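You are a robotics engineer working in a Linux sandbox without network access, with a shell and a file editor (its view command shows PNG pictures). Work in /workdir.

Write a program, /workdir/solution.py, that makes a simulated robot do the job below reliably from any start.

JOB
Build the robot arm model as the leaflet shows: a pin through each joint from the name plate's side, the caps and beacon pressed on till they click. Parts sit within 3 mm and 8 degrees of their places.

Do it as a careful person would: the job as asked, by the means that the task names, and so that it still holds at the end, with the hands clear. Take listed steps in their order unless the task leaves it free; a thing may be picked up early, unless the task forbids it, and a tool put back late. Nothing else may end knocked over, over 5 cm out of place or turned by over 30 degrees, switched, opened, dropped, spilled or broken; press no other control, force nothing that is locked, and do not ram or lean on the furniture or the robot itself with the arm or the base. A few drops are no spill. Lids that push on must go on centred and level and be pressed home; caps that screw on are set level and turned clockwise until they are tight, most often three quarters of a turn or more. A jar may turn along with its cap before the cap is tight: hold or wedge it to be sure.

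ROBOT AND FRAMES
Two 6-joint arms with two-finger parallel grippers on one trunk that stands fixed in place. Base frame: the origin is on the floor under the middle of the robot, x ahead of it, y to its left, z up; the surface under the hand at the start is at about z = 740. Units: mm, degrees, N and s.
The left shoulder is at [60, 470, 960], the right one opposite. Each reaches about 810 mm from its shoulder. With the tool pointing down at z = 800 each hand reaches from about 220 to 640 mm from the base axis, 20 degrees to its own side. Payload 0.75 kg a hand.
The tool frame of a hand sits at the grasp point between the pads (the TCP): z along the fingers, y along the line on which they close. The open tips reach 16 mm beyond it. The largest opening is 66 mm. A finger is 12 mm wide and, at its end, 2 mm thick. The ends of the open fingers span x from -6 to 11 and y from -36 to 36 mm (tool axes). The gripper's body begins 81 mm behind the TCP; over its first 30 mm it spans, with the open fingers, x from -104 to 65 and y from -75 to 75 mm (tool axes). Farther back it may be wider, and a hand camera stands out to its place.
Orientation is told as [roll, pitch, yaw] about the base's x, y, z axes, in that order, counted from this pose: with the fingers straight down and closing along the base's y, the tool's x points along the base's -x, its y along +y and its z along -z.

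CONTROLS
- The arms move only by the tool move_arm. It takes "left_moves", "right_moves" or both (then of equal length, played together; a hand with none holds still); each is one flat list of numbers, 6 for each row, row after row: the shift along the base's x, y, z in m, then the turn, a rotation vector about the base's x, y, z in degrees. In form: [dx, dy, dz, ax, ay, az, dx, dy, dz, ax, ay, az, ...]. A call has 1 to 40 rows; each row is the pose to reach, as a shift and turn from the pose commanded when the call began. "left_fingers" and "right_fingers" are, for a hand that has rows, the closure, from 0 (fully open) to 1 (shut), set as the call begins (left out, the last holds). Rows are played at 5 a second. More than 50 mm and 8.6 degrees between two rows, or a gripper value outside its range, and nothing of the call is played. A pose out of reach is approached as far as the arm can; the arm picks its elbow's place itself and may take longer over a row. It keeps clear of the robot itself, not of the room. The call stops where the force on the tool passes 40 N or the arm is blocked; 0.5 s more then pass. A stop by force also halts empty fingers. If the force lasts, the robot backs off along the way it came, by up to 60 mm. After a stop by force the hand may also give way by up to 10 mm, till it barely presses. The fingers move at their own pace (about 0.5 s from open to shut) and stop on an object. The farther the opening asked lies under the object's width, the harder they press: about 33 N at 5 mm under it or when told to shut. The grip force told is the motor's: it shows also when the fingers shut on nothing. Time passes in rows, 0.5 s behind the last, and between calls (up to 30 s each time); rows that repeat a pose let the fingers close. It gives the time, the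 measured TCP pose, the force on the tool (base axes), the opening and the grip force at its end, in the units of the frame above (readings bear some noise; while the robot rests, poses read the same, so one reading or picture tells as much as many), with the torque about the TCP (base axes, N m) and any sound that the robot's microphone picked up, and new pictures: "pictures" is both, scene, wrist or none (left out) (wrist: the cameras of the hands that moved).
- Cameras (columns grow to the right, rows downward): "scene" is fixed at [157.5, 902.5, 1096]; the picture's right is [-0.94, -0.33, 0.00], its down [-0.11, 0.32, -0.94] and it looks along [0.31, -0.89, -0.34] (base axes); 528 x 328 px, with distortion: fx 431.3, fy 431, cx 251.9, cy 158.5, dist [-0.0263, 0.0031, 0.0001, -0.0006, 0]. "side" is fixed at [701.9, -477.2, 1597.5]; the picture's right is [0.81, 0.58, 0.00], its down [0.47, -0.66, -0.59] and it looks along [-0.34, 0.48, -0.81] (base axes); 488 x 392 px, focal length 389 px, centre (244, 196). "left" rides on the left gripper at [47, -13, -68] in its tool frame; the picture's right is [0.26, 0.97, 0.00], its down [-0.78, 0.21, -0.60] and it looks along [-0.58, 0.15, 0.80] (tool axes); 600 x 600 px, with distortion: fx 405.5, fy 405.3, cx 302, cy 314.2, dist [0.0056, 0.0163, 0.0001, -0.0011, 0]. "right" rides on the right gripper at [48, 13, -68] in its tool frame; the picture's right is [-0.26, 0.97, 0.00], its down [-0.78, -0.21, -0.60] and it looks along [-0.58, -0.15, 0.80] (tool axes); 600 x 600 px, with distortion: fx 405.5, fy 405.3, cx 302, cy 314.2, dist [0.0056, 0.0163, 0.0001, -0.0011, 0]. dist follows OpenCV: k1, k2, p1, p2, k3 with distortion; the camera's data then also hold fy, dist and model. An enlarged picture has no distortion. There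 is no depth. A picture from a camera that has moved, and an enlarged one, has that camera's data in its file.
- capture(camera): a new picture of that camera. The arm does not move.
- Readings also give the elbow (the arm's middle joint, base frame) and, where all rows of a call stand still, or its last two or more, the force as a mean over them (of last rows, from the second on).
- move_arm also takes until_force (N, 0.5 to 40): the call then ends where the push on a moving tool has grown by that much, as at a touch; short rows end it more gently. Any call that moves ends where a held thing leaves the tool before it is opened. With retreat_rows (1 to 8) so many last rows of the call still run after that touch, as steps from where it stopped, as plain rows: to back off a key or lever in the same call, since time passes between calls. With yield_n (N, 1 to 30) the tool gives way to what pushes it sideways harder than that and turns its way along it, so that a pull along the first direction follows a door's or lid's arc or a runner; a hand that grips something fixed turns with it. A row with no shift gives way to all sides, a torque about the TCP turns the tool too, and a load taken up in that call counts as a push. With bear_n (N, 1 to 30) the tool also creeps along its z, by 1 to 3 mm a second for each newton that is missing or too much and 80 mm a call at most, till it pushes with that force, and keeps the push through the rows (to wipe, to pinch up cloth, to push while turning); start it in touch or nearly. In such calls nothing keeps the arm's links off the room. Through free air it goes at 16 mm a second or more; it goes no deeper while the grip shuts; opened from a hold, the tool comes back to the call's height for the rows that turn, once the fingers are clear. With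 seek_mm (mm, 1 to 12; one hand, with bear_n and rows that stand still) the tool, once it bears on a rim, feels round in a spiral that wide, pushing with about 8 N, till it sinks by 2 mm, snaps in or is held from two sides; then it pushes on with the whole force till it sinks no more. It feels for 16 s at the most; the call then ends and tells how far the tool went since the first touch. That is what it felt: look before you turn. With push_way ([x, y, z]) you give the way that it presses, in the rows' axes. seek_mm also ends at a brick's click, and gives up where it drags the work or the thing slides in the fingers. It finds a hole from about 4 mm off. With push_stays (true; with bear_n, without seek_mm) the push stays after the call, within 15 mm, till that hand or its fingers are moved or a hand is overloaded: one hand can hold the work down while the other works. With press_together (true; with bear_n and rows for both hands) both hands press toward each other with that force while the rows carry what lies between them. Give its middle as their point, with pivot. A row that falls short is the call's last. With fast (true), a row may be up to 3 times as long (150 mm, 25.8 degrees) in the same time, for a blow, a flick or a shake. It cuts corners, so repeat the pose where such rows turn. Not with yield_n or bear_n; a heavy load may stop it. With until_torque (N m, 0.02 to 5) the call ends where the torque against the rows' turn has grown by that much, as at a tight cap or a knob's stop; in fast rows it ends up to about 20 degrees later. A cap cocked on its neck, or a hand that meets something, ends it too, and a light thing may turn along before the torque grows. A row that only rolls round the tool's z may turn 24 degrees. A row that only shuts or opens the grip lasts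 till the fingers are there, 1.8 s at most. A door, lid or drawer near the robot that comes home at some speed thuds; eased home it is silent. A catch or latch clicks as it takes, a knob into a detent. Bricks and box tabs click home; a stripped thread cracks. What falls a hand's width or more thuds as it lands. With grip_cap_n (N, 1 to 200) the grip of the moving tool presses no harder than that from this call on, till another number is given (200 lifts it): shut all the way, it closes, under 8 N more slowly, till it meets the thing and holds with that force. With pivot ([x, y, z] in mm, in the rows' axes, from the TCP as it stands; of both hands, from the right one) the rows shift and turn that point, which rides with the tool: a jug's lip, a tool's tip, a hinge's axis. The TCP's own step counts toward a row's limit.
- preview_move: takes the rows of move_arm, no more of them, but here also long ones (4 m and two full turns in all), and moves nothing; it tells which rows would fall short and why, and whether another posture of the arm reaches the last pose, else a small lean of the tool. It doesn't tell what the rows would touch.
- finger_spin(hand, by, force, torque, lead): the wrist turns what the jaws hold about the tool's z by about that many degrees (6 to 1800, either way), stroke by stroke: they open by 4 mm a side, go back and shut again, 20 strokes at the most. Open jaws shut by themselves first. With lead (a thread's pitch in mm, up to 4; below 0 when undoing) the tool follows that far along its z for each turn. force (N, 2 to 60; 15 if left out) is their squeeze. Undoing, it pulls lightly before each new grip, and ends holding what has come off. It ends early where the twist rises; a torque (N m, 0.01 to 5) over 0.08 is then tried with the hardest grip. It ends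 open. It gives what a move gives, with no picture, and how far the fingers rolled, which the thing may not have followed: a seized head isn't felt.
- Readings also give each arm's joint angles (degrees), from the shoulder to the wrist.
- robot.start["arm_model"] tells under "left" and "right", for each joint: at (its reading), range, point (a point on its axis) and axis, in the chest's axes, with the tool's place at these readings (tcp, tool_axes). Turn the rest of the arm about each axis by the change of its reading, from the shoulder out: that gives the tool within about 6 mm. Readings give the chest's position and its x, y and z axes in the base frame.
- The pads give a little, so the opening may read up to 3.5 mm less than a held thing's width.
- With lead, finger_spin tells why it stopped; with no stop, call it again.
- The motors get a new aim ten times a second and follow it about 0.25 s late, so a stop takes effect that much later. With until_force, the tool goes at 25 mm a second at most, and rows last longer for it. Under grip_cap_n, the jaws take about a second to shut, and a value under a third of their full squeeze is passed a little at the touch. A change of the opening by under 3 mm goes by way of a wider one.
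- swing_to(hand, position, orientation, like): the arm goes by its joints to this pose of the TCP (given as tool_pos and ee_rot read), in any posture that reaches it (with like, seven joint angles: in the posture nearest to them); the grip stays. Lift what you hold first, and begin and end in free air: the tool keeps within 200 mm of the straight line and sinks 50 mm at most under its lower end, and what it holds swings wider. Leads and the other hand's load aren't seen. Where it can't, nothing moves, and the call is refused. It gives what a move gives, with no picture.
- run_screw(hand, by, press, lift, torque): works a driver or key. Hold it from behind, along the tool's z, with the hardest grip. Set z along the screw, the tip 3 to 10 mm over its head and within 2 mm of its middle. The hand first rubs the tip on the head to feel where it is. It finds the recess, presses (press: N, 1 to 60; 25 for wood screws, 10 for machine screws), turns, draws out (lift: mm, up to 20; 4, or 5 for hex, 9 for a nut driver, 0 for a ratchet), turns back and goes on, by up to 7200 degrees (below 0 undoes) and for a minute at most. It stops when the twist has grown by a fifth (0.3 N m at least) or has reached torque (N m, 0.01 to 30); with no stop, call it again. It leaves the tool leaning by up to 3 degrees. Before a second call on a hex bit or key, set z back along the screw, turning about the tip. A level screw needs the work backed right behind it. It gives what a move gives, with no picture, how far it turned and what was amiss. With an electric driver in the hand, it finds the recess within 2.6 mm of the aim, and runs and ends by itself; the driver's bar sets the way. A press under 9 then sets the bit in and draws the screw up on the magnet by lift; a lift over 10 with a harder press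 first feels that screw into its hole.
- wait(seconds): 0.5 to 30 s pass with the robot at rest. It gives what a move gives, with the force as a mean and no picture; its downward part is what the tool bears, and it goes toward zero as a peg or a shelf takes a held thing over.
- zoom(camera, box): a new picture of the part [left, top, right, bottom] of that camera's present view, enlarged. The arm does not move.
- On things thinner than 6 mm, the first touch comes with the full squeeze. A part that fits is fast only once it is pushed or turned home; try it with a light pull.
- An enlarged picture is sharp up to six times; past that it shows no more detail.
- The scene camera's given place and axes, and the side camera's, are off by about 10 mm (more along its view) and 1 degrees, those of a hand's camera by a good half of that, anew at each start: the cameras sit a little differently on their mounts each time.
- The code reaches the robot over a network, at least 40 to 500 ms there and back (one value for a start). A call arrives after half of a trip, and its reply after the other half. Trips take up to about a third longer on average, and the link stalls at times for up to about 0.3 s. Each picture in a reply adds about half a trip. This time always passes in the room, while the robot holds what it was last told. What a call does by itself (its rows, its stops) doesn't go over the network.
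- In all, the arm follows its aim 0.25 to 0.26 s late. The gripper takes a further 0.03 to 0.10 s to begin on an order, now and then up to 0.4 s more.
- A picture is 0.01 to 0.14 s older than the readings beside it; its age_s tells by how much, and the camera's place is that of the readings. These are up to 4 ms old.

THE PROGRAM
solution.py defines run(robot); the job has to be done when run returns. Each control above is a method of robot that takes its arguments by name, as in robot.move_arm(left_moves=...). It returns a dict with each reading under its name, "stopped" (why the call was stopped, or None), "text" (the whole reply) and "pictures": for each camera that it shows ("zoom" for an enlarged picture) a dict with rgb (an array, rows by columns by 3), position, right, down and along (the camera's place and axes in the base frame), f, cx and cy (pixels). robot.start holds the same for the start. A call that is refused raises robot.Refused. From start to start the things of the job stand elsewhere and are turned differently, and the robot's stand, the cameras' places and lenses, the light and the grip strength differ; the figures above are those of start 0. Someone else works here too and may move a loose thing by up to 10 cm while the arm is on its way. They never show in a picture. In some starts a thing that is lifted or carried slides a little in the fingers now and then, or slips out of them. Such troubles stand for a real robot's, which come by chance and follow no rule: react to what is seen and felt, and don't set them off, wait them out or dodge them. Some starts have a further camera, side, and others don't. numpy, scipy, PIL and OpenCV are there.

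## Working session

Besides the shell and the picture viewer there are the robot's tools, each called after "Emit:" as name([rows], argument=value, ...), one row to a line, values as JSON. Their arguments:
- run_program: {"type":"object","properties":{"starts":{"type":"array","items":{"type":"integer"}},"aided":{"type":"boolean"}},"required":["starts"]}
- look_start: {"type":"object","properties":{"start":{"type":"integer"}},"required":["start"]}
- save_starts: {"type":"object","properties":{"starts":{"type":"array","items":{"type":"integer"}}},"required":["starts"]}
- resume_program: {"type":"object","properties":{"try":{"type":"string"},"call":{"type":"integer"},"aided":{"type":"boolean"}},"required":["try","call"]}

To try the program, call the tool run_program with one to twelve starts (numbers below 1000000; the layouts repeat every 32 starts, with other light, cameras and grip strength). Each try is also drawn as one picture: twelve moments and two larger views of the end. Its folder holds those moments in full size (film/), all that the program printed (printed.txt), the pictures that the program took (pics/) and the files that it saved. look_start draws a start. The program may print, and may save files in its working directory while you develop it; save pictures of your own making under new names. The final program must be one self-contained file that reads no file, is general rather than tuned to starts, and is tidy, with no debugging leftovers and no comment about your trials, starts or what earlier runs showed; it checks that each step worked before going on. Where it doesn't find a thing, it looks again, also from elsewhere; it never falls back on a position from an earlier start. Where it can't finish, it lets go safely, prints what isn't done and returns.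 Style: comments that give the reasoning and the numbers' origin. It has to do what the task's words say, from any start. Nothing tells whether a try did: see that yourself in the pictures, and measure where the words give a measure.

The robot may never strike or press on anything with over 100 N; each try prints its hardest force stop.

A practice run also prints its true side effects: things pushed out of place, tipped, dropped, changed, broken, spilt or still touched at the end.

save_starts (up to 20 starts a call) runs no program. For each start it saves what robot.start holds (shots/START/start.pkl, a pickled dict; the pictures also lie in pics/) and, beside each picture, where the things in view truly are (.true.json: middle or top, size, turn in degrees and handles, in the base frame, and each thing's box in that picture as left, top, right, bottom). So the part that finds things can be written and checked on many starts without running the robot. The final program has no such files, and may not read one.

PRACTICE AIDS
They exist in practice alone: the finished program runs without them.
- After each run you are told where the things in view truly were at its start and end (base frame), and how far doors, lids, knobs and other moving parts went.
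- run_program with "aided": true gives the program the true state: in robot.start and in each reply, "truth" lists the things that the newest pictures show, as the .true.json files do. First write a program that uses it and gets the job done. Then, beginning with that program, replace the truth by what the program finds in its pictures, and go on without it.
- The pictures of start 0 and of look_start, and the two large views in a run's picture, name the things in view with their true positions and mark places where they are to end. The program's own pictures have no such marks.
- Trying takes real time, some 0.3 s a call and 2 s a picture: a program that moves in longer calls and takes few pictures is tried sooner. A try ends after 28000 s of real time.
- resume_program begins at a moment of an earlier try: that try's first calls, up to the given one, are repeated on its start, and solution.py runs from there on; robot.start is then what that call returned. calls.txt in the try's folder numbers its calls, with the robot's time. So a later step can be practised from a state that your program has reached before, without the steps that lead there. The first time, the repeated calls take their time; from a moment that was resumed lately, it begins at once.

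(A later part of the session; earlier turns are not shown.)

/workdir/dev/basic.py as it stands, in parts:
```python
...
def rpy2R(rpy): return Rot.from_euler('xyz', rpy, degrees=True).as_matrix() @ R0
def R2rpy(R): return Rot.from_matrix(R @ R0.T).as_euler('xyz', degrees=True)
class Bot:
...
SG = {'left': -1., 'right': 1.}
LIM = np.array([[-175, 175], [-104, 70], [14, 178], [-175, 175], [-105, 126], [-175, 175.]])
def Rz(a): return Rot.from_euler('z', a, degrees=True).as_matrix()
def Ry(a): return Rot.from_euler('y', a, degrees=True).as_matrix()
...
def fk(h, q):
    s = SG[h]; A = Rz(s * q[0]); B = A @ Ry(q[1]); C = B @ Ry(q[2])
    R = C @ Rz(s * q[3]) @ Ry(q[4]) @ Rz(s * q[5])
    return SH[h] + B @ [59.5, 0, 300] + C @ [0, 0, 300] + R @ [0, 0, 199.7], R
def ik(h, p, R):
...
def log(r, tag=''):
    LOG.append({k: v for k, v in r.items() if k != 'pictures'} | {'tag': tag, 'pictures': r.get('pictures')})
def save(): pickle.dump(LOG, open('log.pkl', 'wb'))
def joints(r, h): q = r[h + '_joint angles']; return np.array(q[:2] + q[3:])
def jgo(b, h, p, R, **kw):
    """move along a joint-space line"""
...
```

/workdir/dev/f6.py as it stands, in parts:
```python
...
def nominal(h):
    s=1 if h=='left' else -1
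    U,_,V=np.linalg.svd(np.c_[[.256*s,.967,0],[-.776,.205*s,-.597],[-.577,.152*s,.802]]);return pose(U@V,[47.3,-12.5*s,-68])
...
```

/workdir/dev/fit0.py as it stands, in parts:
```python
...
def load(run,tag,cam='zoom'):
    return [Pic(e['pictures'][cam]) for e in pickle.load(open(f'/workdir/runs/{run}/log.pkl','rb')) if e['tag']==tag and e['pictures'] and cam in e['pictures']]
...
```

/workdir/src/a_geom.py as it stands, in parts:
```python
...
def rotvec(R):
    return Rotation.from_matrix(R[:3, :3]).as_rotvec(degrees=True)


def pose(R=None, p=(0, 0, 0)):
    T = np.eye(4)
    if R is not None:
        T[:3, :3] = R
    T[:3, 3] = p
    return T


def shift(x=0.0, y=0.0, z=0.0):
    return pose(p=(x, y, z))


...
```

```bash
cd /workdir/dev; cat > f7.py <<'E'
from f6 import *
from scipy.optimize import least_squares
D=pickle.load(open('/tmp/cal.pkl','rb'))
def tw(x): return pose(Rotation.from_rotvec(x[3:],degrees=True).as_matrix(),x[:3])
for (run,h),rows in D.items():
    for i,r in enumerate(rows): r['dir']=np.sign(r['q']-rows[i-1]['q']) if i else np.zeros(6)
    rows=[r for r in rows[1:] if r['ok']>.65]
    for mode in ('off','off+back','off+back+world'):
        def res(x):
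            out=[x[:6]/20,x[6:12]/[20,20,20,3,3,3],x[12:18]/(5 if 'back' in mode else 1e-3),x[18:24]/([50,50,50,10,10,10] if 'world' in mode else [.5,.5,.01,.01,.01,.5])]
            for r in rows:
                p,R=basic.fk(h,r['q']+x[:6]+x[12:18]*r['dir']);Tt=shift(450,0,740)@tw(x[18:24])@shift(-450,0,-740)@pose(R,p);M=nominal(h)@tw(x[6:12]);Tm=r['C']@inv(M)
                out.append(np.r_[Tt[:3,3]-Tm[:3,3],3*rotvec(Tt@inv(Tm))])
            return np.concatenate(out)
        s=least_squares(res,np.zeros(24));e=s.fun[24:].reshape(-1,6)/[1,1,1,3,3,3]
        print(run,h,mode,'rms',e.std(0),'\n   off',s.x[:6],'mount',s.x[6:12],'back',s.x[12:18],'W',s.x[18:])
E
python3 f7.py
```

```text
008_start0 left off rms [0.5  0.51 0.74 0.08 0.14 0.05] 
   off [ 1.01  0.33 -0.06 -3.06 -0.17  2.  ] mount [-1.94 -2.7  -0.73 -0.36 -0.35 -0.27] back [-0. -0.  0.  0.  0.  0.] W [ 0.28 -0.32 -0.    0.   -0.   -0.11]
008_start0 left off+back rms [0.5  0.52 0.72 0.08 0.14 0.06] 
   off [ 1.02  0.38 -0.12 -3.07 -0.17  2.03] mount [-1.95 -2.57 -0.95 -0.36 -0.36 -0.27] back [-0.01 -0.01  0.02  0.    0.03  0.  ] W [ 0.25 -0.28 -0.    0.   -0.   -0.13]
008_start0 left off+back+world rms [0.37 0.29 0.45 0.08 0.14 0.05] 
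   off [ 0.91  0.47 -0.12 -2.79 -0.13  2.29] mount [-2.05 -2.48 -1.03 -0.36 -0.38 -0.3 ] back [-0.01 -0.01 -0.01  0.01  0.01  0.  ] W [ 1.27 -0.54  1.15  0.19 -0.44 -0.51]
008_start0 right off rms [0.57 0.95 1.06 0.14 0.14 0.12] 
   off [ 1.4   0.99 -1.02 -4.86  1.41  1.37] mount [-3.77 -2.88  8.69  0.02 -0.02  0.11] back [-0. -0.  0.  0. -0.  0.] W [ 1.99  2.43  0.   -0.01 -0.   -0.61]
008_start0 right off+back rms [0.62 0.83 0.9  0.15 0.16 0.17] 
   off [ 1.41  1.19 -1.29 -4.91  1.5   1.28] mount [-3.82 -2.68  8.33  0.03 -0.02  0.11] back [-0.05  0.    0.13 -0.01  0.02  0.08] W [ 1.66  2.05  0.   -0.01  0.   -0.64]
008_start0 right off+back+world rms [0.45 0.41 0.42 0.12 0.13 0.12] 
   off [ 1.06  0.69 -0.32 -4.54  1.17  1.28] mount [-3.8  -3.1   8.96  0.04  0.04  0.15] back [-0.02 -0.    0.03 -0.04  0.03  0.08] W [ 2.53  5.09  1.13 -0.31 -0.4  -0.3 ]
008_start2 left off rms [1.32 2.22 3.45 0.63 0.39 0.28] 
   off [-2.7  -1.6   1.65  8.03 -1.64  1.64] mount [-0.66  1.43  6.45 -0.12 -0.35 -0.29] back [ 0. -0.  0. -0. -0.  0.] W [-1.13  1.4  -0.   -0.   -0.   -0.22]
008_start2 left off+back rms [1.25 2.2  3.31 0.62 0.38 0.28] 
   off [-2.71 -1.52  1.49  8.01 -1.52  1.56] mount [-0.8   1.14  6.65 -0.14 -0.37 -0.3 ] back [ 0.03 -0.1   0.03 -0.02 -0.04  0.1 ] W [-1.2   1.5  -0.   -0.   -0.   -0.25]
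008_start2 left off+back+world rms [1.18 2.12 3.34 0.6  0.37 0.27] 
   off [-2.6  -0.99  0.78  8.02 -1.13  1.33] mount [-0.6   2.29  5.27 -0.08 -0.35 -0.28] back [ 0.01 -0.09  0.05  0.01 -0.04  0.08] W [-0.45  2.58 -0.16 -0.34 -0.18  0.09]
008_start2 right off rms [0.38 0.64 0.56 0.13 0.1  0.07] 
   off [ 0.46 -0.23  0.26 -0.71 -0.93  2.5 ] mount [-1.07  2.24  3.83  0.59  0.22  0.26] back [ 0. -0. -0. -0.  0. -0.] W [-0.41 -0.47 -0.    0.    0.   -0.16]
008_start2 right off+back rms [0.36 0.61 0.55 0.13 0.1  0.08] 
   off [ 0.46 -0.3   0.31 -0.71 -0.91  2.52] mount [-1.1   2.    4.24  0.59  0.22  0.26] back [ 0.04 -0.   -0.    0.01  0.   -0.03] W [-0.33 -0.37 -0.    0.    0.   -0.17]
008_start2 right off+back+world rms [0.37 0.52 0.53 0.14 0.1  0.05] 
   off [ 0.45 -0.29  0.11 -0.82 -0.79  2.4 ] mount [-1.13  2.23  3.82  0.59  0.21  0.25] back [ 0.03  0.   -0.    0.01 -0.01  0.02] W [-1.37 -0.35 -1.63  0.07  0.16 -0.24]
```

```bash
cd /workdir; cat >> dev/basic.py <<'E'
def jac(h,q):
    p,R=fk(h,q);J=np.zeros((6,6))
    for j in range(6):
        p2,R2=fk(h,q+np.eye(6)[j]*.01);J[:3,j]=(p2-p)/1000/np.radians(.01);J[3:,j]=Rot.from_matrix(R2@R.T).as_rotvec()/np.radians(.01)
    return J
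def qgo(b,h,qs,**kw):
    p0,Ra=b.cmd[h];P=[fk(h,q) for q in qs]
    rows=[float(v) for pp,RR in P for v in np.r_[(pp-p0)/1000,Rot.from_matrix(RR@Ra.T).as_rotvec(degrees=True)]]
    b.last=r=b.r.move_arm(**{h+'_moves':rows},**kw);b.cmd[h]=P[-1];r['cmd']=P[-1];r['qc']=np.array(qs[-1]);return r
def sync(b,h,p,R):
    q=ik(h,np.array(p,float),R);b.last=r=b.r.swing_to(hand=h,position=[float(v) for v in p],orientation=[float(v) for v in R2rpy(R)],like=[float(v) for v in np.insert(q,2,0)]);b.cmd[h]=(np.array(p,float),R);r['cmd']=b.cmd[h];r['qc']=q;return r
E
cat dev/basic.py > solution.py; cat >> solution.py <<'E'
def run(robot):
    b = Bot(robot);rng=np.random.default_rng(1);t0=time.time()
    log(robot.start,'start')
    for h in ('left','right'):
        r=sync(b,h,[420,-250*SG[h],950],rpy2R([0,0,0]));log(r,'sync');print(r['text'].replace('\n',' | '))
    print(robot.preview_move(left_moves=[0,0,0,0,0,0,.5,0,0,0,0,0])['text'])
    for h in ('left','right'):
        q=ik(h,*b.cmd[h]);n=0
        while n<(90 if h=='left' else 50):
            q2=q+rng.choice([-1,1],6)*rng.uniform([2,4,3,3,3,3],[5,10,14,14,14,30]);p,R=fk(h,q2)
            K=np.array([p+R@np.array(k) for k in [(0,36,16),(0,-36,16)]+[(x,y,-90) for x in (-104,65) for y in (-75,75)]])
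            if q2[2]<25 or q2[1]>62 or abs(q2[3])>60 or not 25<q2[4]<115 or K[:,2].min()<850 or K[:,0].max()>620 or K[:,0].min()<220 or abs(q2[5])>165 or p[2]>1030 or R[2,2]>-.5 or p[1]*SG[h]>0: continue
            log(qgo(b,h,[q+(q2-q)*k/6 for k in (1,2,3,4,5,6,6,6)]),h);q=q2;n+=1
        if h=='right': break
        jgo(b,h,[420,60,900],rpy2R([0,0,0]));q=ik(h,*b.cmd[h])
        for j,(st,n) in enumerate(((.05,12),(.15,22),(.1,18),(.1,12),(.1,12),(.2,8))):
            e=np.eye(6)[j];q=q+3*e;log(qgo(b,h,[q,q,q]),f'j{j}')
            for k in range(n): q=q-st*e;log(qgo(b,h,[q]),f'j{j}')
        q=q+[2,3,-3,3,3,3];log(qgo(b,h,[q]),'settle')
        for k in range(4): log(robot.wait(seconds=.5*2**k),'settle')
        jgo(b,h,[420,250,950],rpy2R([0,0,0]))
    save();print(time.time()-t0)
E
```

```text
(no output)
```

Emit:
run_program(starts=[0], aided=true)

```text
start 0: the program ran to its end; ended at 431 s after 240 calls; force stops 1, the hardest at 40 N; side effects: none; picture: runs/009_start0/film.png
truly, at the start (base frame, mm): model base middle [472.0, -49.0, 760.0], turned -89.0 degrees; pale green base ring middle [361.0, 131.0, 745.0], turned -95.0 degrees; green shoulder middle [666.0, 269.0, 769.0], turned -6.0 degrees; model motor middle [617.0, -207.0, 754.0], turned 30.0 degrees; cream upper arm middle [406.0, 433.0, 747.0], turned 121.0 degrees; green forearm middle [254.0, 65.0, 761.0], turned 72.0 degrees; steel counterweight middle [341.0, -299.0, 747.0], turned 76.0 degrees; cream gripper head middle [636.0, 95.0, 753.0], turned -38.0 degrees; orange finger middle [485.0, 138.0, 774.0], turned -90.0 degrees; orange finger middle [538.0, 138.0, 774.0], turned -90.0 degrees; black joint pin middle [450.0, -213.0, 757.0], turned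 -90.0 degrees; black joint pin middle [450.0, -261.0, 757.0], turned -90.0 degrees; black joint pin middle [450.0, -309.0, 757.0], turned -90.0 degrees; yellow cube middle [618.0, -49.0, 751.0], turned 34.0 degrees; green name plate middle [475.0, -363.0, 761.0], turned 0.0 degrees; blue pin cap middle [507.0, -213.0, 757.0], turned -90.0 degrees
truly, at the end (base frame, mm): model base middle [472.0, -49.0, 760.0], turned -89.0 degrees; pale green base ring middle [361.0, 131.0, 745.0], turned -95.0 degrees; green shoulder middle [666.0, 269.0, 769.0], turned -6.0 degrees; model motor middle [617.0, -207.0, 754.0], turned 30.0 degrees; cream upper arm middle [406.0, 433.0, 747.0], turned 121.0 degrees; green forearm middle [254.0, 65.0, 761.0], turned 72.0 degrees; steel counterweight middle [341.0, -299.0, 747.0], turned 76.0 degrees; cream gripper head middle [636.0, 95.0, 753.0], turned -38.0 degrees; orange finger middle [485.0, 138.0, 774.0], turned -90.0 degrees; orange finger middle [538.0, 138.0, 774.0], turned -90.0 degrees; black joint pin middle [450.0, -213.0, 757.0], turned -90.0 degrees; black joint pin middle [450.0, -261.0, 757.0], turned -90.0 degrees; black joint pin middle [450.0, -309.0, 757.0], turned -90.0 degrees; yellow cube middle [618.0, -49.0, 751.0], turned 34.0 degrees; green name plate middle [475.0, -363.0, 761.0], turned 0.0 degrees; blue pin cap middle [507.0, -213.0, 757.0], turned -90.0 degrees
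t: 1.1 | left_tool_pos: [419.2, 248.6, 935.1] | left_ee_rot: [1.1, 1.7, 0.0] | left_contact_force: [6.5, -4.4, 0.3] | left_torque: [0.11, 0.12, 0.0] | left_width: 66.2 | left_grip_force: 0.0 | left_joint angles: [31.7, 17.0, 0.0, 91.5, 0.0, 73.5, 31.5] | left_elbow: [183.6, 396.9, 1232.0] | right_tool_pos: [312.3, -166.4, 1064.8] | right_ee_rot: [-0.5, 0.5, 0.0] | right_contact_force: [-0.3, 0.1, 0.2] | right_torque: [-0.05, 0.01, -0.02] | right_width: 66.1 | right_grip_force: 0.0 | right_joint angles: [50.2, 7.3, 0.0, 79.9, 0.1, 93.5, 50.2] | right_elbow: [120.3, -390.4, 1251.3] | chest position: [0.0, -0.1, 960.1] | chest axes: [[1.0, 0.0, 0.0], [0.0, 1.0, 0.0], [0.0, 0.0, 1.0]]
t: 2.4 | left_tool_pos: [418.6, 249.9, 934.7] | left_ee_rot: [1.1, 1.7, -0.1] | left_contact_force: [6.1, -3.4, 0.0] | left_torque: [0.06, 0.09, 0.03] | left_width: 66.2 | left_grip_force: 0.1 | left_joint angles: [31.6, 16.7, 0.0, 91.9, 0.0, 73.4, 31.4] | left_elbow: [182.8, 395.0, 1228.7] | right_tool_pos: [418.4, -248.6, 949.2] | right_ee_rot: [-0.1, 0.4, 0.1] | right_contact_force: [1.8, -0.1, 2.1] | right_torque: [-0.01, 0.13, -0.01] | right_width: 66.1 | right_grip_force: 0.1 | right_joint angles: [31.6, 15.0, 0.0, 91.5, 0.1, 74.0, 31.5] | right_elbow: [173.1, -400.4, 1233.1] | chest position: [0.0, -0.1, 960.1] | chest axes: [[1.0, 0.0, 0.0], [0.0, 1.0, 0.0], [0.0, 0.0, 1.0]]
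left hand would fall short: row 2 (row 2: the arm is stretched; short by 326.0 mm and 0.0 degrees; no clear posture reaches the last pose from here)
316.55697751045227
```

```bash
cd /workdir/dev; cat > g1.py <<'E'
from basic import *
LIM[:]=[-400,400]
np.set_printoptions(precision=2,suppress=True,linewidth=220)
L=pickle.load(open('../runs/009_start0/log.pkl','rb'))
def qq(e,h): return ik(h,np.array(e[h+'_tool_pos']),rpy2R(e[h+'_ee_rot']))
def tau(e,h): return jac(h,joints(e,h)).T@np.r_[e[h+'_contact_force'],e[h+'_torque']]
h='left'
for j in range(6):
    S=[e for e in L if e['tag']==f'j{j}'];print('joint',j)
    print(' q-qc',np.array([qq(e,h)[j]-e['qc'][j] for e in S]));print(' tau ',np.array([tau(e,h)[j] for e in S]))
for e in L:
    if e['tag']=='settle': print(e['t'],qq(e,h),e[h+'_tool_pos'])
def grav(h,q):
    s=SG[h];B=Ry(q[1]);C=B@Ry(q[2]);D=C@Rz(s*q[3]);E=D@Ry(q[4]);R=E@Rz(s*q[5]);dn=np.array([0,0,-1.])
    ax=[None,B[:,1],B[:,1],s*C[:,2],D[:,1],s*E[:,2]];lev=[(B@[59.5,0,300])/305.8,C[:,2],R[:,2],R[:,0]];first=[9,0,1,2,2,3]
    return [[np.cross(l,dn)@ax[j] for l in lev[first[j]:]] for j in range(6)]
for h in ('left','right'):
    S=[e for e in L if e['tag']==h];Q=np.array([qq(e,h) for e in S]);C=np.array([e['qc'] for e in S]);T=np.array([tau(e,h) for e in S]);Dr=np.sign(np.diff(C,axis=0));Q,C,T=Q[1:],C[1:],T[1:];G=[grav(h,q) for q in Q]
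    for j in range(6):
        g=np.array([x[j] for x in G]).reshape(len(Q),-1);A=np.c_[np.ones(len(Q)),Dr[:,j],g];y=Q[:,j]-C[:,j];c=np.linalg.lstsq(A,y,rcond=None)[0];sag=g@c[2:]
        A2=np.c_[A,Dr[:,j]*np.abs(sag)];c2=np.linalg.lstsq(A2,y,rcond=None)[0];ct=np.linalg.lstsq(A2,T[:,j],rcond=None)[0]
        print(h,j,c,(y-A@c).std().round(3),'|',c2,(y-A2@c2).std().round(3),'| tau',ct,(T[:,j]-A2@ct).std().round(2))
E
python3 g1.py
```

```text
joint 0
 q-qc [-0.28 -0.19 -0.16 -0.02  0.03  0.08  0.13  0.2   0.1   0.14  0.12  0.    0.03]
 tau  [ 0.17 -0.26 -0.57 -0.17 -0.36  0.08 -0.46  0.24 -0.19  0.43 -0.08  0.2   0.62]
joint 1
 q-qc [0.23 0.43 0.74 0.95 1.03 1.19 1.34 1.46 1.65 1.84 1.93 2.07 2.22 2.37 2.56 2.71 2.82 2.91 3.05 3.14 3.17 3.19 2.87]
 tau  [-1.51 -0.26  0.79  0.33  1.17  0.12  0.45  1.    1.14  1.09  1.61 -1.2  -0.02 -0.58  0.81  1.78 -0.2   0.55  0.48  2.05  0.8   1.24 -0.98]
joint 2
 q-qc [-0.44 -0.37 -0.21 -0.01  0.19  0.35  0.38  0.44  0.4   0.67  0.56  0.13  0.44  0.65  0.73  0.56  0.48  0.38  0.53]
 tau  [-3.15 -2.17 -1.68 -1.86 -2.71 -2.35  0.94  0.78  1.    0.81  1.77  1.83 -3.12 -1.58  0.37  1.95  1.81  1.93  2.34]
joint 3
 q-qc [0.18 0.21 0.3  0.26 0.35 0.44 0.4  0.36 0.38 0.41 0.51 0.46 0.49]
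 tau  [ 0.01 -0.15 -0.01 -0.04  0.01  0.07  0.06 -0.04  0.2   0.06  0.13  0.01 -0.09]
joint 4
 q-qc [-0.08  0.04  0.17  0.27  0.34  0.35  0.25  0.36 -0.25 -0.17 -0.11  0.02 -0.14]
 tau  [-0.29 -0.43 -0.41 -1.11  0.1   0.02 -0.8   1.21 -1.62 -1.66 -0.14  0.43 -0.68]
joint 5
 q-qc [-0.3  -0.1   0.1  -0.19 -0.03  0.16 -0.16  0.03  0.12]
 tau  [-0.03 -0.02 -0.    0.01 -0.   -0.03  0.02  0.03 -0.  ]
303.0 [52.68 46.16 53.78  4.79 86.68 52.46] [368.2, 38.3, 875.4]
304.2 [52.7  46.27 53.59  4.89 86.82 52.58] [367.9, 37.8, 875.4]
306.0 [52.75 46.38 53.34  4.88 86.96 52.54] [367.8, 37.2, 875.6]
308.7 [52.77 46.34 53.36  4.87 86.83 52.57] [367.9, 36.8, 875.8]
313.4 [52.78 46.4  53.25  4.87 86.89 52.58] [368.0, 36.6, 875.8]
left 0 [ 0.03 -0.14] 0.133 | [ 0.03 -0.14  0.  ] 0.133 | tau [ 0.09 -0.11  0.  ] 0.59
left 1 [-0.7  -0.97  1.04  1.65  0.08 -0.02] 0.272 | [-0.57 -0.05  0.98  1.55  0.17  0.01 -0.45] 0.228 | tau [-2.35 -1.72  0.25  2.54  0.72 -0.24  0.88] 0.7
left 2 [ 0.89 -0.49 -0.72  0.1  -0.03] 0.367 | [ 0.92 -0.74 -0.75  0.11 -0.03  0.4 ] 0.367 | tau [ 1.32 -0.13 -1.59 -0.1  -0.38 -2.79] 0.74
left 3 [ 0.01 -0.13  0.4   0.04] 0.174 | [ 0.01 -0.1   0.39  0.04 -0.16] 0.174 | tau [-0.05 -0.03  0.24 -0.02 -0.13] 0.25
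left 4 [-0.01 -0.19  0.08 -0.01] 0.257 | [-0.01 -0.14  0.01 -0.01 -3.76] 0.254 | tau [-0.1  -0.13 -0.37 -0.39 -3.92] 1.4
left 5 [ 0.05 -0.22 -0.16] 0.256 | [ 0.05 -0.23 -0.16  0.22] 0.256 | tau [ 0.01 -0.01 -0.    0.01] 0.03
right 0 [-0.37 -0.39] 1.197 | [-0.37 -0.39  0.  ] 1.197 | tau [ 0.31 -0.33  0.  ] 1.16
right 1 [ 1.36 -1.4   9.06 -4.88 -0.38  2.03] 1.995 | [ 1.35 -1.43  9.04 -4.86 -0.39  2.02  0.01] 1.995 | tau [-2.24 -0.46 -0.18  2.9   0.18  0.12  0.02] 0.51
right 2 [ 0.57 -0.58 -0.07 -2.66  2.55] 1.988 | [ 0.78 -0.8  -0.25 -2.74  2.61  0.16] 1.985 | tau [ 2.43 -1.27 -2.49 -0.24  0.19 -0.08] 0.76
right 3 [ 3.26 -0.86 -9.12  3.2 ] 2.196 | [ 3.11 -0.41 -8.98  3.24 -0.11] 2.19 | tau [-0.26  0.18  0.64 -0.2  -0.06] 0.47
right 4 [ 0.24 -0.87 -2.25  0.38] 1.795 | [ 0.11  0.06 -3.37  0.4  -2.12] 1.669 | tau [-0.2   0.29 -0.37  0.07 -0.72] 0.9
right 5 [-0.54 -0.89  4.7 ] 2.447 | [-0.53  0.22  4.6  -0.58] 2.361 | tau [-0.01 -0.02  0.05  0.  ] 0.04
```

```bash
cd /workdir/dev; cat > g2.py <<'E'
exec(open('g1.py').read().split("h='left'")[0])
src=open('g1.py').read();exec('def grav'+src.split('def grav')[1].split("for h in")[0])
for i,e in enumerate(L):
    if e['stopped']: print(i,e['stopped'],e['right_tool_pos'],e['right_joint angles'],e['left_tool_pos'],e['qc'],L[i-1]['qc'])
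    for l in e['text'].split('\n'):
        if 'reach' in l or 'longer' in l: print(i,l[:200])
h='left'
S=[e for e in L if e['tag']==h];Q=np.array([qq(e,h) for e in S]);C=np.array([e['qc'] for e in S]);dC=np.diff(C,axis=0);Dr=np.sign(dC);Q,C=Q[1:],C[1:];G=[grav(h,q) for q in Q];E=[]
for j in range(6):
    g=np.array([x[j] for x in G]).reshape(len(Q),-1);A=np.c_[np.ones(len(Q)),Dr[:,j],g];y=Q[:,j]-C[:,j];c=np.linalg.lstsq(A,y,rcond=None)[0];sag=g@c[2:]
    A2=np.c_[A,Dr[:,j]*np.abs(sag)];c2=np.linalg.lstsq(A2,y,rcond=None)[0];E.append(y-A2@c2)
E=np.array(E).T
X=np.array([np.kron(np.eye(2),Rz(q[0]))@jac(h,q)@np.radians(e)*[1000,1000,1000,57.3,57.3,57.3] for q,e in zip(Q,E)]);print('resid r,t,z',X.std(0));print(np.corrcoef(E.T))
X=np.array([np.kron(np.eye(2),Rz(q[0]))@jac(h,q)@np.radians(e)*[1000,1000,1000,57.3,57.3,57.3] for q,e in zip((Q+C)/2,Q-C)])
for i in np.lexsort((C[:,1],Dr[:,2],Dr[:,1]))[::2]: print(C[i].round(0),dC[i].round(0),(Q-C)[i],X[i].round(1))
E
python3 g2.py
```

```text
230 stopped in row 3 (right hand): the force on the tool passed its limit at 40 N (the readings are from after the stop); the commanded pose is now the measured one [279.8, -626.3, 993.1] [-4.0, 1.2, 0.0, 120.3, -45.0, 96.0, 52.0] [420.5, 251.6, 941.0] [ -3.7    7.53 125.99 -35.28  87.27  44.28] [ -6.97   1.   120.25 -46.17  96.37  51.81]
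resid r,t,z [0.99 0.85 0.86 0.13 0.18 0.13]
[[ 1.    0.14  0.05 -0.46 -0.07  0.66]
 [ 0.14  1.   -0.84 -0.05  0.45  0.15]
 [ 0.05 -0.84  1.   -0.08 -0.68  0.01]
 [-0.46 -0.05 -0.08  1.    0.14 -0.69]
 [-0.07  0.45 -0.68  0.14  1.   -0.09]
 [ 0.66  0.15  0.01 -0.69 -0.09  1.  ]]
[ 40. -11. 121. -33.  38. -46.] [  5.  -9.  -6.   3. -11.  -9.] [-0.11  1.9   0.84 -0.12  0.11  0.29] [ -2.8   1.1 -18.7  -0.    2.7   0.3]
[ 47.   5. 103. -23.  53.  13.] [  5.  -7.  -4. -13. -10.  -6.] [-0.02  2.04  0.72  0.27  0.33  0.33] [ -4.3  -0.3 -20.5  -0.3   3.    0.5]
[ 33.  13. 107. -54.  62. -87.] [ -4.  -5.  -5.  -6.  10. -26.] [0.39 2.56 0.49 0.45 0.08 0.39] [ -3.4  -3.5 -21.7  -0.4   2.8   0.2]
[ 41.  16.  92. -44.  68.  -4.] [-2. -4. -4. -6. -9. 25.] [ 0.01  2.45  0.7   0.3  -0.13 -0.3 ] [ -2.   -0.9 -23.8  -0.3   3.3  -0.2]
[35. 26. 80. 42. 59. 60.] [  2.  -6.  -9.  -4.  -8. -18.] [-0.05  2.47  0.98 -0.02 -0.03  0.07] [ -4.3   0.5 -28.9   0.    3.5   0.1]
[ 48.  46.  33. -36.  89.  80.] [ -4.  -4.  -4. -14.  12. -21.] [ 0.16  2.48  1.58  0.33 -0.5   0.61] [  1.1  -2.6 -34.8  -0.4   3.3  -0. ]
[ 38. -18. 131. -22.  43. -27.] [-3. -7. 10. 11.  5. 19.] [ 0.22  2.08 -0.43 -0.06 -0.28 -0.19] [ 3.6 -1.4 -8.7  0.1  1.4 -0.5]
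[ 43.  -2. 106. -35.  64. -15.] [ -4.  -8.   3. -12.  12. -28.] [ 0.15  2.05 -0.39  0.22  0.08  0.26] [  3.7  -1.6 -12.1  -0.3   1.6   0.2]
[ 30.   0. 129.  -5.  50.  73.] [  4.  -5.  10. -12. -10.  28.] [-0.19  1.58  0.06  0.13 -0.12 -0.2 ] [-2.7  0.6 -8.3 -0.1  1.5  0.1]
[ 31.   2. 112. -27.  52. -72.] [ 3. -9.  6. 10.  7.  9.] [-0.36  1.71 -0.07  0.29 -0.23 -0.77] [  0.3   1.5 -11.7  -0.1   1.7  -0.3]
[ 36.   2. 113.  18.  57.  79.] [ 4. -5. 13. -5. -9.  7.] [-0.09  1.95 -0.24  0.15  0.38 -0.23] [ -0.7  -0.1 -11.4  -0.2   2.   -0.2]
[ 30.   6. 119. -49.  53. -81.] [-3. -7. 12.  5. -8.  6.] [ 0.3   1.95 -0.21  0.22  0.11 -0.12] [ -0.2  -2.2 -12.   -0.1   1.9  -0.2]
[ 35.   6. 108. -39.  63. -26.] [ 3. -8. 11.  4.  5. 23.] [-0.12  2.01 -0.13 -0.11 -0.22 -0.2 ] [  1.2   0.9 -12.9   0.1   1.8  -0.2]
[ 32.   7. 112.  27.  70.  37.] [  3.  -7.   3.   8.  14. -11.] [-0.21  1.85 -0.22 -0.53  0.03  0.06] [ -0.3   2.8 -10.6   0.5   1.7  -0. ]
[ 38.   9. 101. -50.  57. -15.] [ -4.  -7.   9.  -5. -12. -11.] [ 0.09  2.3  -0.26  0.34  0.33  0.19] [  1.5  -0.9 -17.4  -0.3   2.1   0.4]
[ 33.  11. 100. -38.  45. -12.] [ -2. -10.   6.  13. -13.   4.] [ 0.14  2.19 -0.28  0.11  0.41 -0.34] [  0.7  -0.8 -17.4   0.1   2.4  -0.1]
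[ 24.  12. 106.  20.  70.  27.] [-3. -9.  6.  8.  4. 14.] [ 0.09  1.97  0.05  0.01 -0.3  -0.39] [ -1.2  -0.5 -12.9  -0.    1.6  -0.4]
[ 38.  22.  95. -47.  41. -35.] [  3. -10.   6.  11. -14. -24.] [-0.06  2.35 -0.05  0.17  0.22  0.17] [ -2.3   0.7 -21.6  -0.2   2.4   0.4]
[ 47.  40.  50. -23.  76.  79.] [  4.  -5.   9. -13.  13.  26.] [-0.19  2.98 -0.17  0.33 -0.29 -0.24] [  1.    0.8 -29.7  -0.3   2.6  -0.1]
[ 49.  42.  46. -13.  75. 114.] [-2. -4. 10.  3.  4. 14.] [ 0.01  3.06 -0.21  0.04 -0.19 -0.33] [  0.8  -0.3 -30.9   0.    2.7  -0.4]
[ 48.  50.  38. -16.  98. 120.] [ 4. -5.  7.  8.  4. -3.] [ 0.04  2.86  0.39 -0.02 -0.45  0.41] [ -2.3  -0.3 -29.2   0.1   2.7   0.2]
[ 52.  51.  37. -22.  77. 101.] [  3.  -7.   6. -11.  -4.  17.] [-0.05  3.17 -0.12  0.29  0.08  0.04] [ -2.   -0.3 -34.1  -0.3   3.1   0.1]
[ 43.  -9. 117.  -9.  54. -16.] [  5.   9. -14.  13.  10.  11.] [-0.06  0.19  0.89 -0.15 -0.23 -0.14] [-3.6  0.7 -6.2  0.2  0.9 -0.2]
[ 23.  -1. 109.   3.  51.  77.] [ -3.   8. -12.  14.   5. -16.] [ 0.35  0.02  0.94 -0.47 -0.32  0.74] [-3.7 -1.2 -5.6  0.2  0.7  0.2]
[ 44.   9. 111. -33.  86. -46.] [  3.   7.  -9.  -8.   8. -19.] [-0.03  0.47  0.48  0.25 -0.17  0.5 ] [-2.5 -0.6 -4.6 -0.1  0.5  0.5]
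[ 28.  11. 106. -37.  45. -81.] [  3.  10. -14.  14.  -3. -25.] [ 0.13  0.07  1.41 -0.55 -0.08  1.18] [-6.6 -0.1 -8.1  0.   0.9  0.5]
[ 41.  12. 107.  -1.  59.  47.] [  3.   5. -11. -10.  10.  -4.] [-0.23  0.32  0.62  0.17 -0.12  0.26] [-3.7  1.  -5.1 -0.2  0.8  0.6]
[ 40.  12. 101. -43.  71. -20.] [ 4.  6. -7. -4.  8.  6.] [-0.15  0.21  0.91  0.2  -0.38 -0.08] [-3.6  0.2 -6.4 -0.3  0.9 -0.1]
[ 26.  15. 108. -33.  33. -28.] [ -3.   9. -12.  13.  -8.  23.] [0.26 0.55 0.57 0.09 0.1  0.1 ] [-4.1 -2.1 -8.  -0.1  1.2 -0.1]
[ 41.  16. 101. -43.  91. -32.] [ -2.   6.  -9. -10.   6.  14.] [ 0.1  -0.02  1.22  0.42 -0.56 -0.14] [-4.2 -1.6 -5.8 -0.6  0.9 -0.3]
[ 33.  17. 100.  31.  57.  66.] [ -4.   5.  -4.  -4. -10.  20.] [ 0.07  0.14  1.1   0.19  0.15 -0.51] [-6.6 -1.2 -6.6 -0.1  1.2 -0.5]
[ 44.  20.  96. -38.  78. -29.] [  2.   4.  -5.   5. -14.   3.] [-0.29  0.27  0.5   0.23  0.32 -0.53] [-4.6  1.6 -4.1 -0.2  1.3  0.2]
[ 36.  21.  94. -51.  58. -15.] [ -4.   9.  -7.  -8. -13.   5.] [-0.05  0.59  0.07  0.76  0.45 -0.61] [-2.8 -0.4 -6.9 -0.4  1.3  0.3]
[36. 25. 97. 41. 61. 73.] [ 2.  8. -3. 10.  5.  7.] [-0.08  0.16  1.18 -0.13 -0.45 -0.23] [-5.4  1.4 -7.2  0.3  0.9  0.1]
[40. 32. 73. 33. 72. 67.] [ 5.  6. -7. -8. 14.  7.] [-0.07  0.31  0.97 -0.22 -0.4  -0.04] [-3.1  1.5 -8.3  0.3  0.9  0.2]
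[44. 39. 68. 24. 85. 72.] [ 4.  7. -6. -9. 13.  5.] [-0.23  0.49  0.62 -0.17 -0.14 -0.34] [-2.7  2.5 -7.2  0.1  0.8 -0.1]
[50. 46. 47.  9. 82. 79.] [ 4.  5. -9. 10. 13. 17.] [-0.1   0.84  0.07 -0.31  0.31 -0.1 ] [-2.   2.  -9.   0.3  1.2 -0.1]
[ 49.  47.  40. -11.  86. 137.] [ -4.  10. -12.   8.   6.   7.] [ 0.06  0.72  0.39  0.09  0.16 -0.09] [-2.1 -0.9 -9.6 -0.1  1.3 -0.1]
[54. 50. 39. -4. 94. 88.] [ -3.   7. -10.  -3. -12. -17.] [ 0.22  1.41 -0.76 -0.01  0.8   0.38] [-1.5 -2.1 -9.6  0.   1.4  0.2]
[ 45.  56.  31. -24.  95. 123.] [ -5.   8.  -9. -12.   9. -14.] [ 0.18  1.04 -0.05  0.23 -0.17  0.42] [  0.1  -2.5 -10.5  -0.2   0.7   0.1]
[ 49.  58.  31. -12.  81.  85.] [ -5.   8.  -9.  -8. -13.  -3.] [0.21 0.77 0.32 0.14 0.44 0.37] [ -3.6  -2.7 -10.5  -0.2   1.4   0.2]
[ 37.   3. 106.  32.  65.  26.] [-3.  5.  3. 11.  4. 20.] [ 0.22  0.43 -0.57 -0.64  0.01  0.04] [ 2.2  0.2 -0.8  0.6 -0.1 -0.4]
[ 38.   7. 118.   9.  49.  51.] [  2.   5.   5.  -9.  -8. -29.] [-0.41  0.22 -0.14  0.3   0.1  -0.22] [ 0.5  1.8 -0.7 -0.2  0.2  0.4]
[ 36.  18. 101.  43.  74.  17.] [  2.   8.   7.   6.   5. -16.] [-0.29  0.29 -0.05 -0.16 -0.32 -0.14] [ 1.6  2.6 -2.4  0.2 -0.1  0.3]
[ 38.  22. 103. -47.  61.  10.] [-3.  6.  9. -8. -4. 29.] [ 0.23  0.32 -0.35  0.38  0.43 -0.31] [ 0.2 -1.9 -1.2 -0.1  0.5  0. ]
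```

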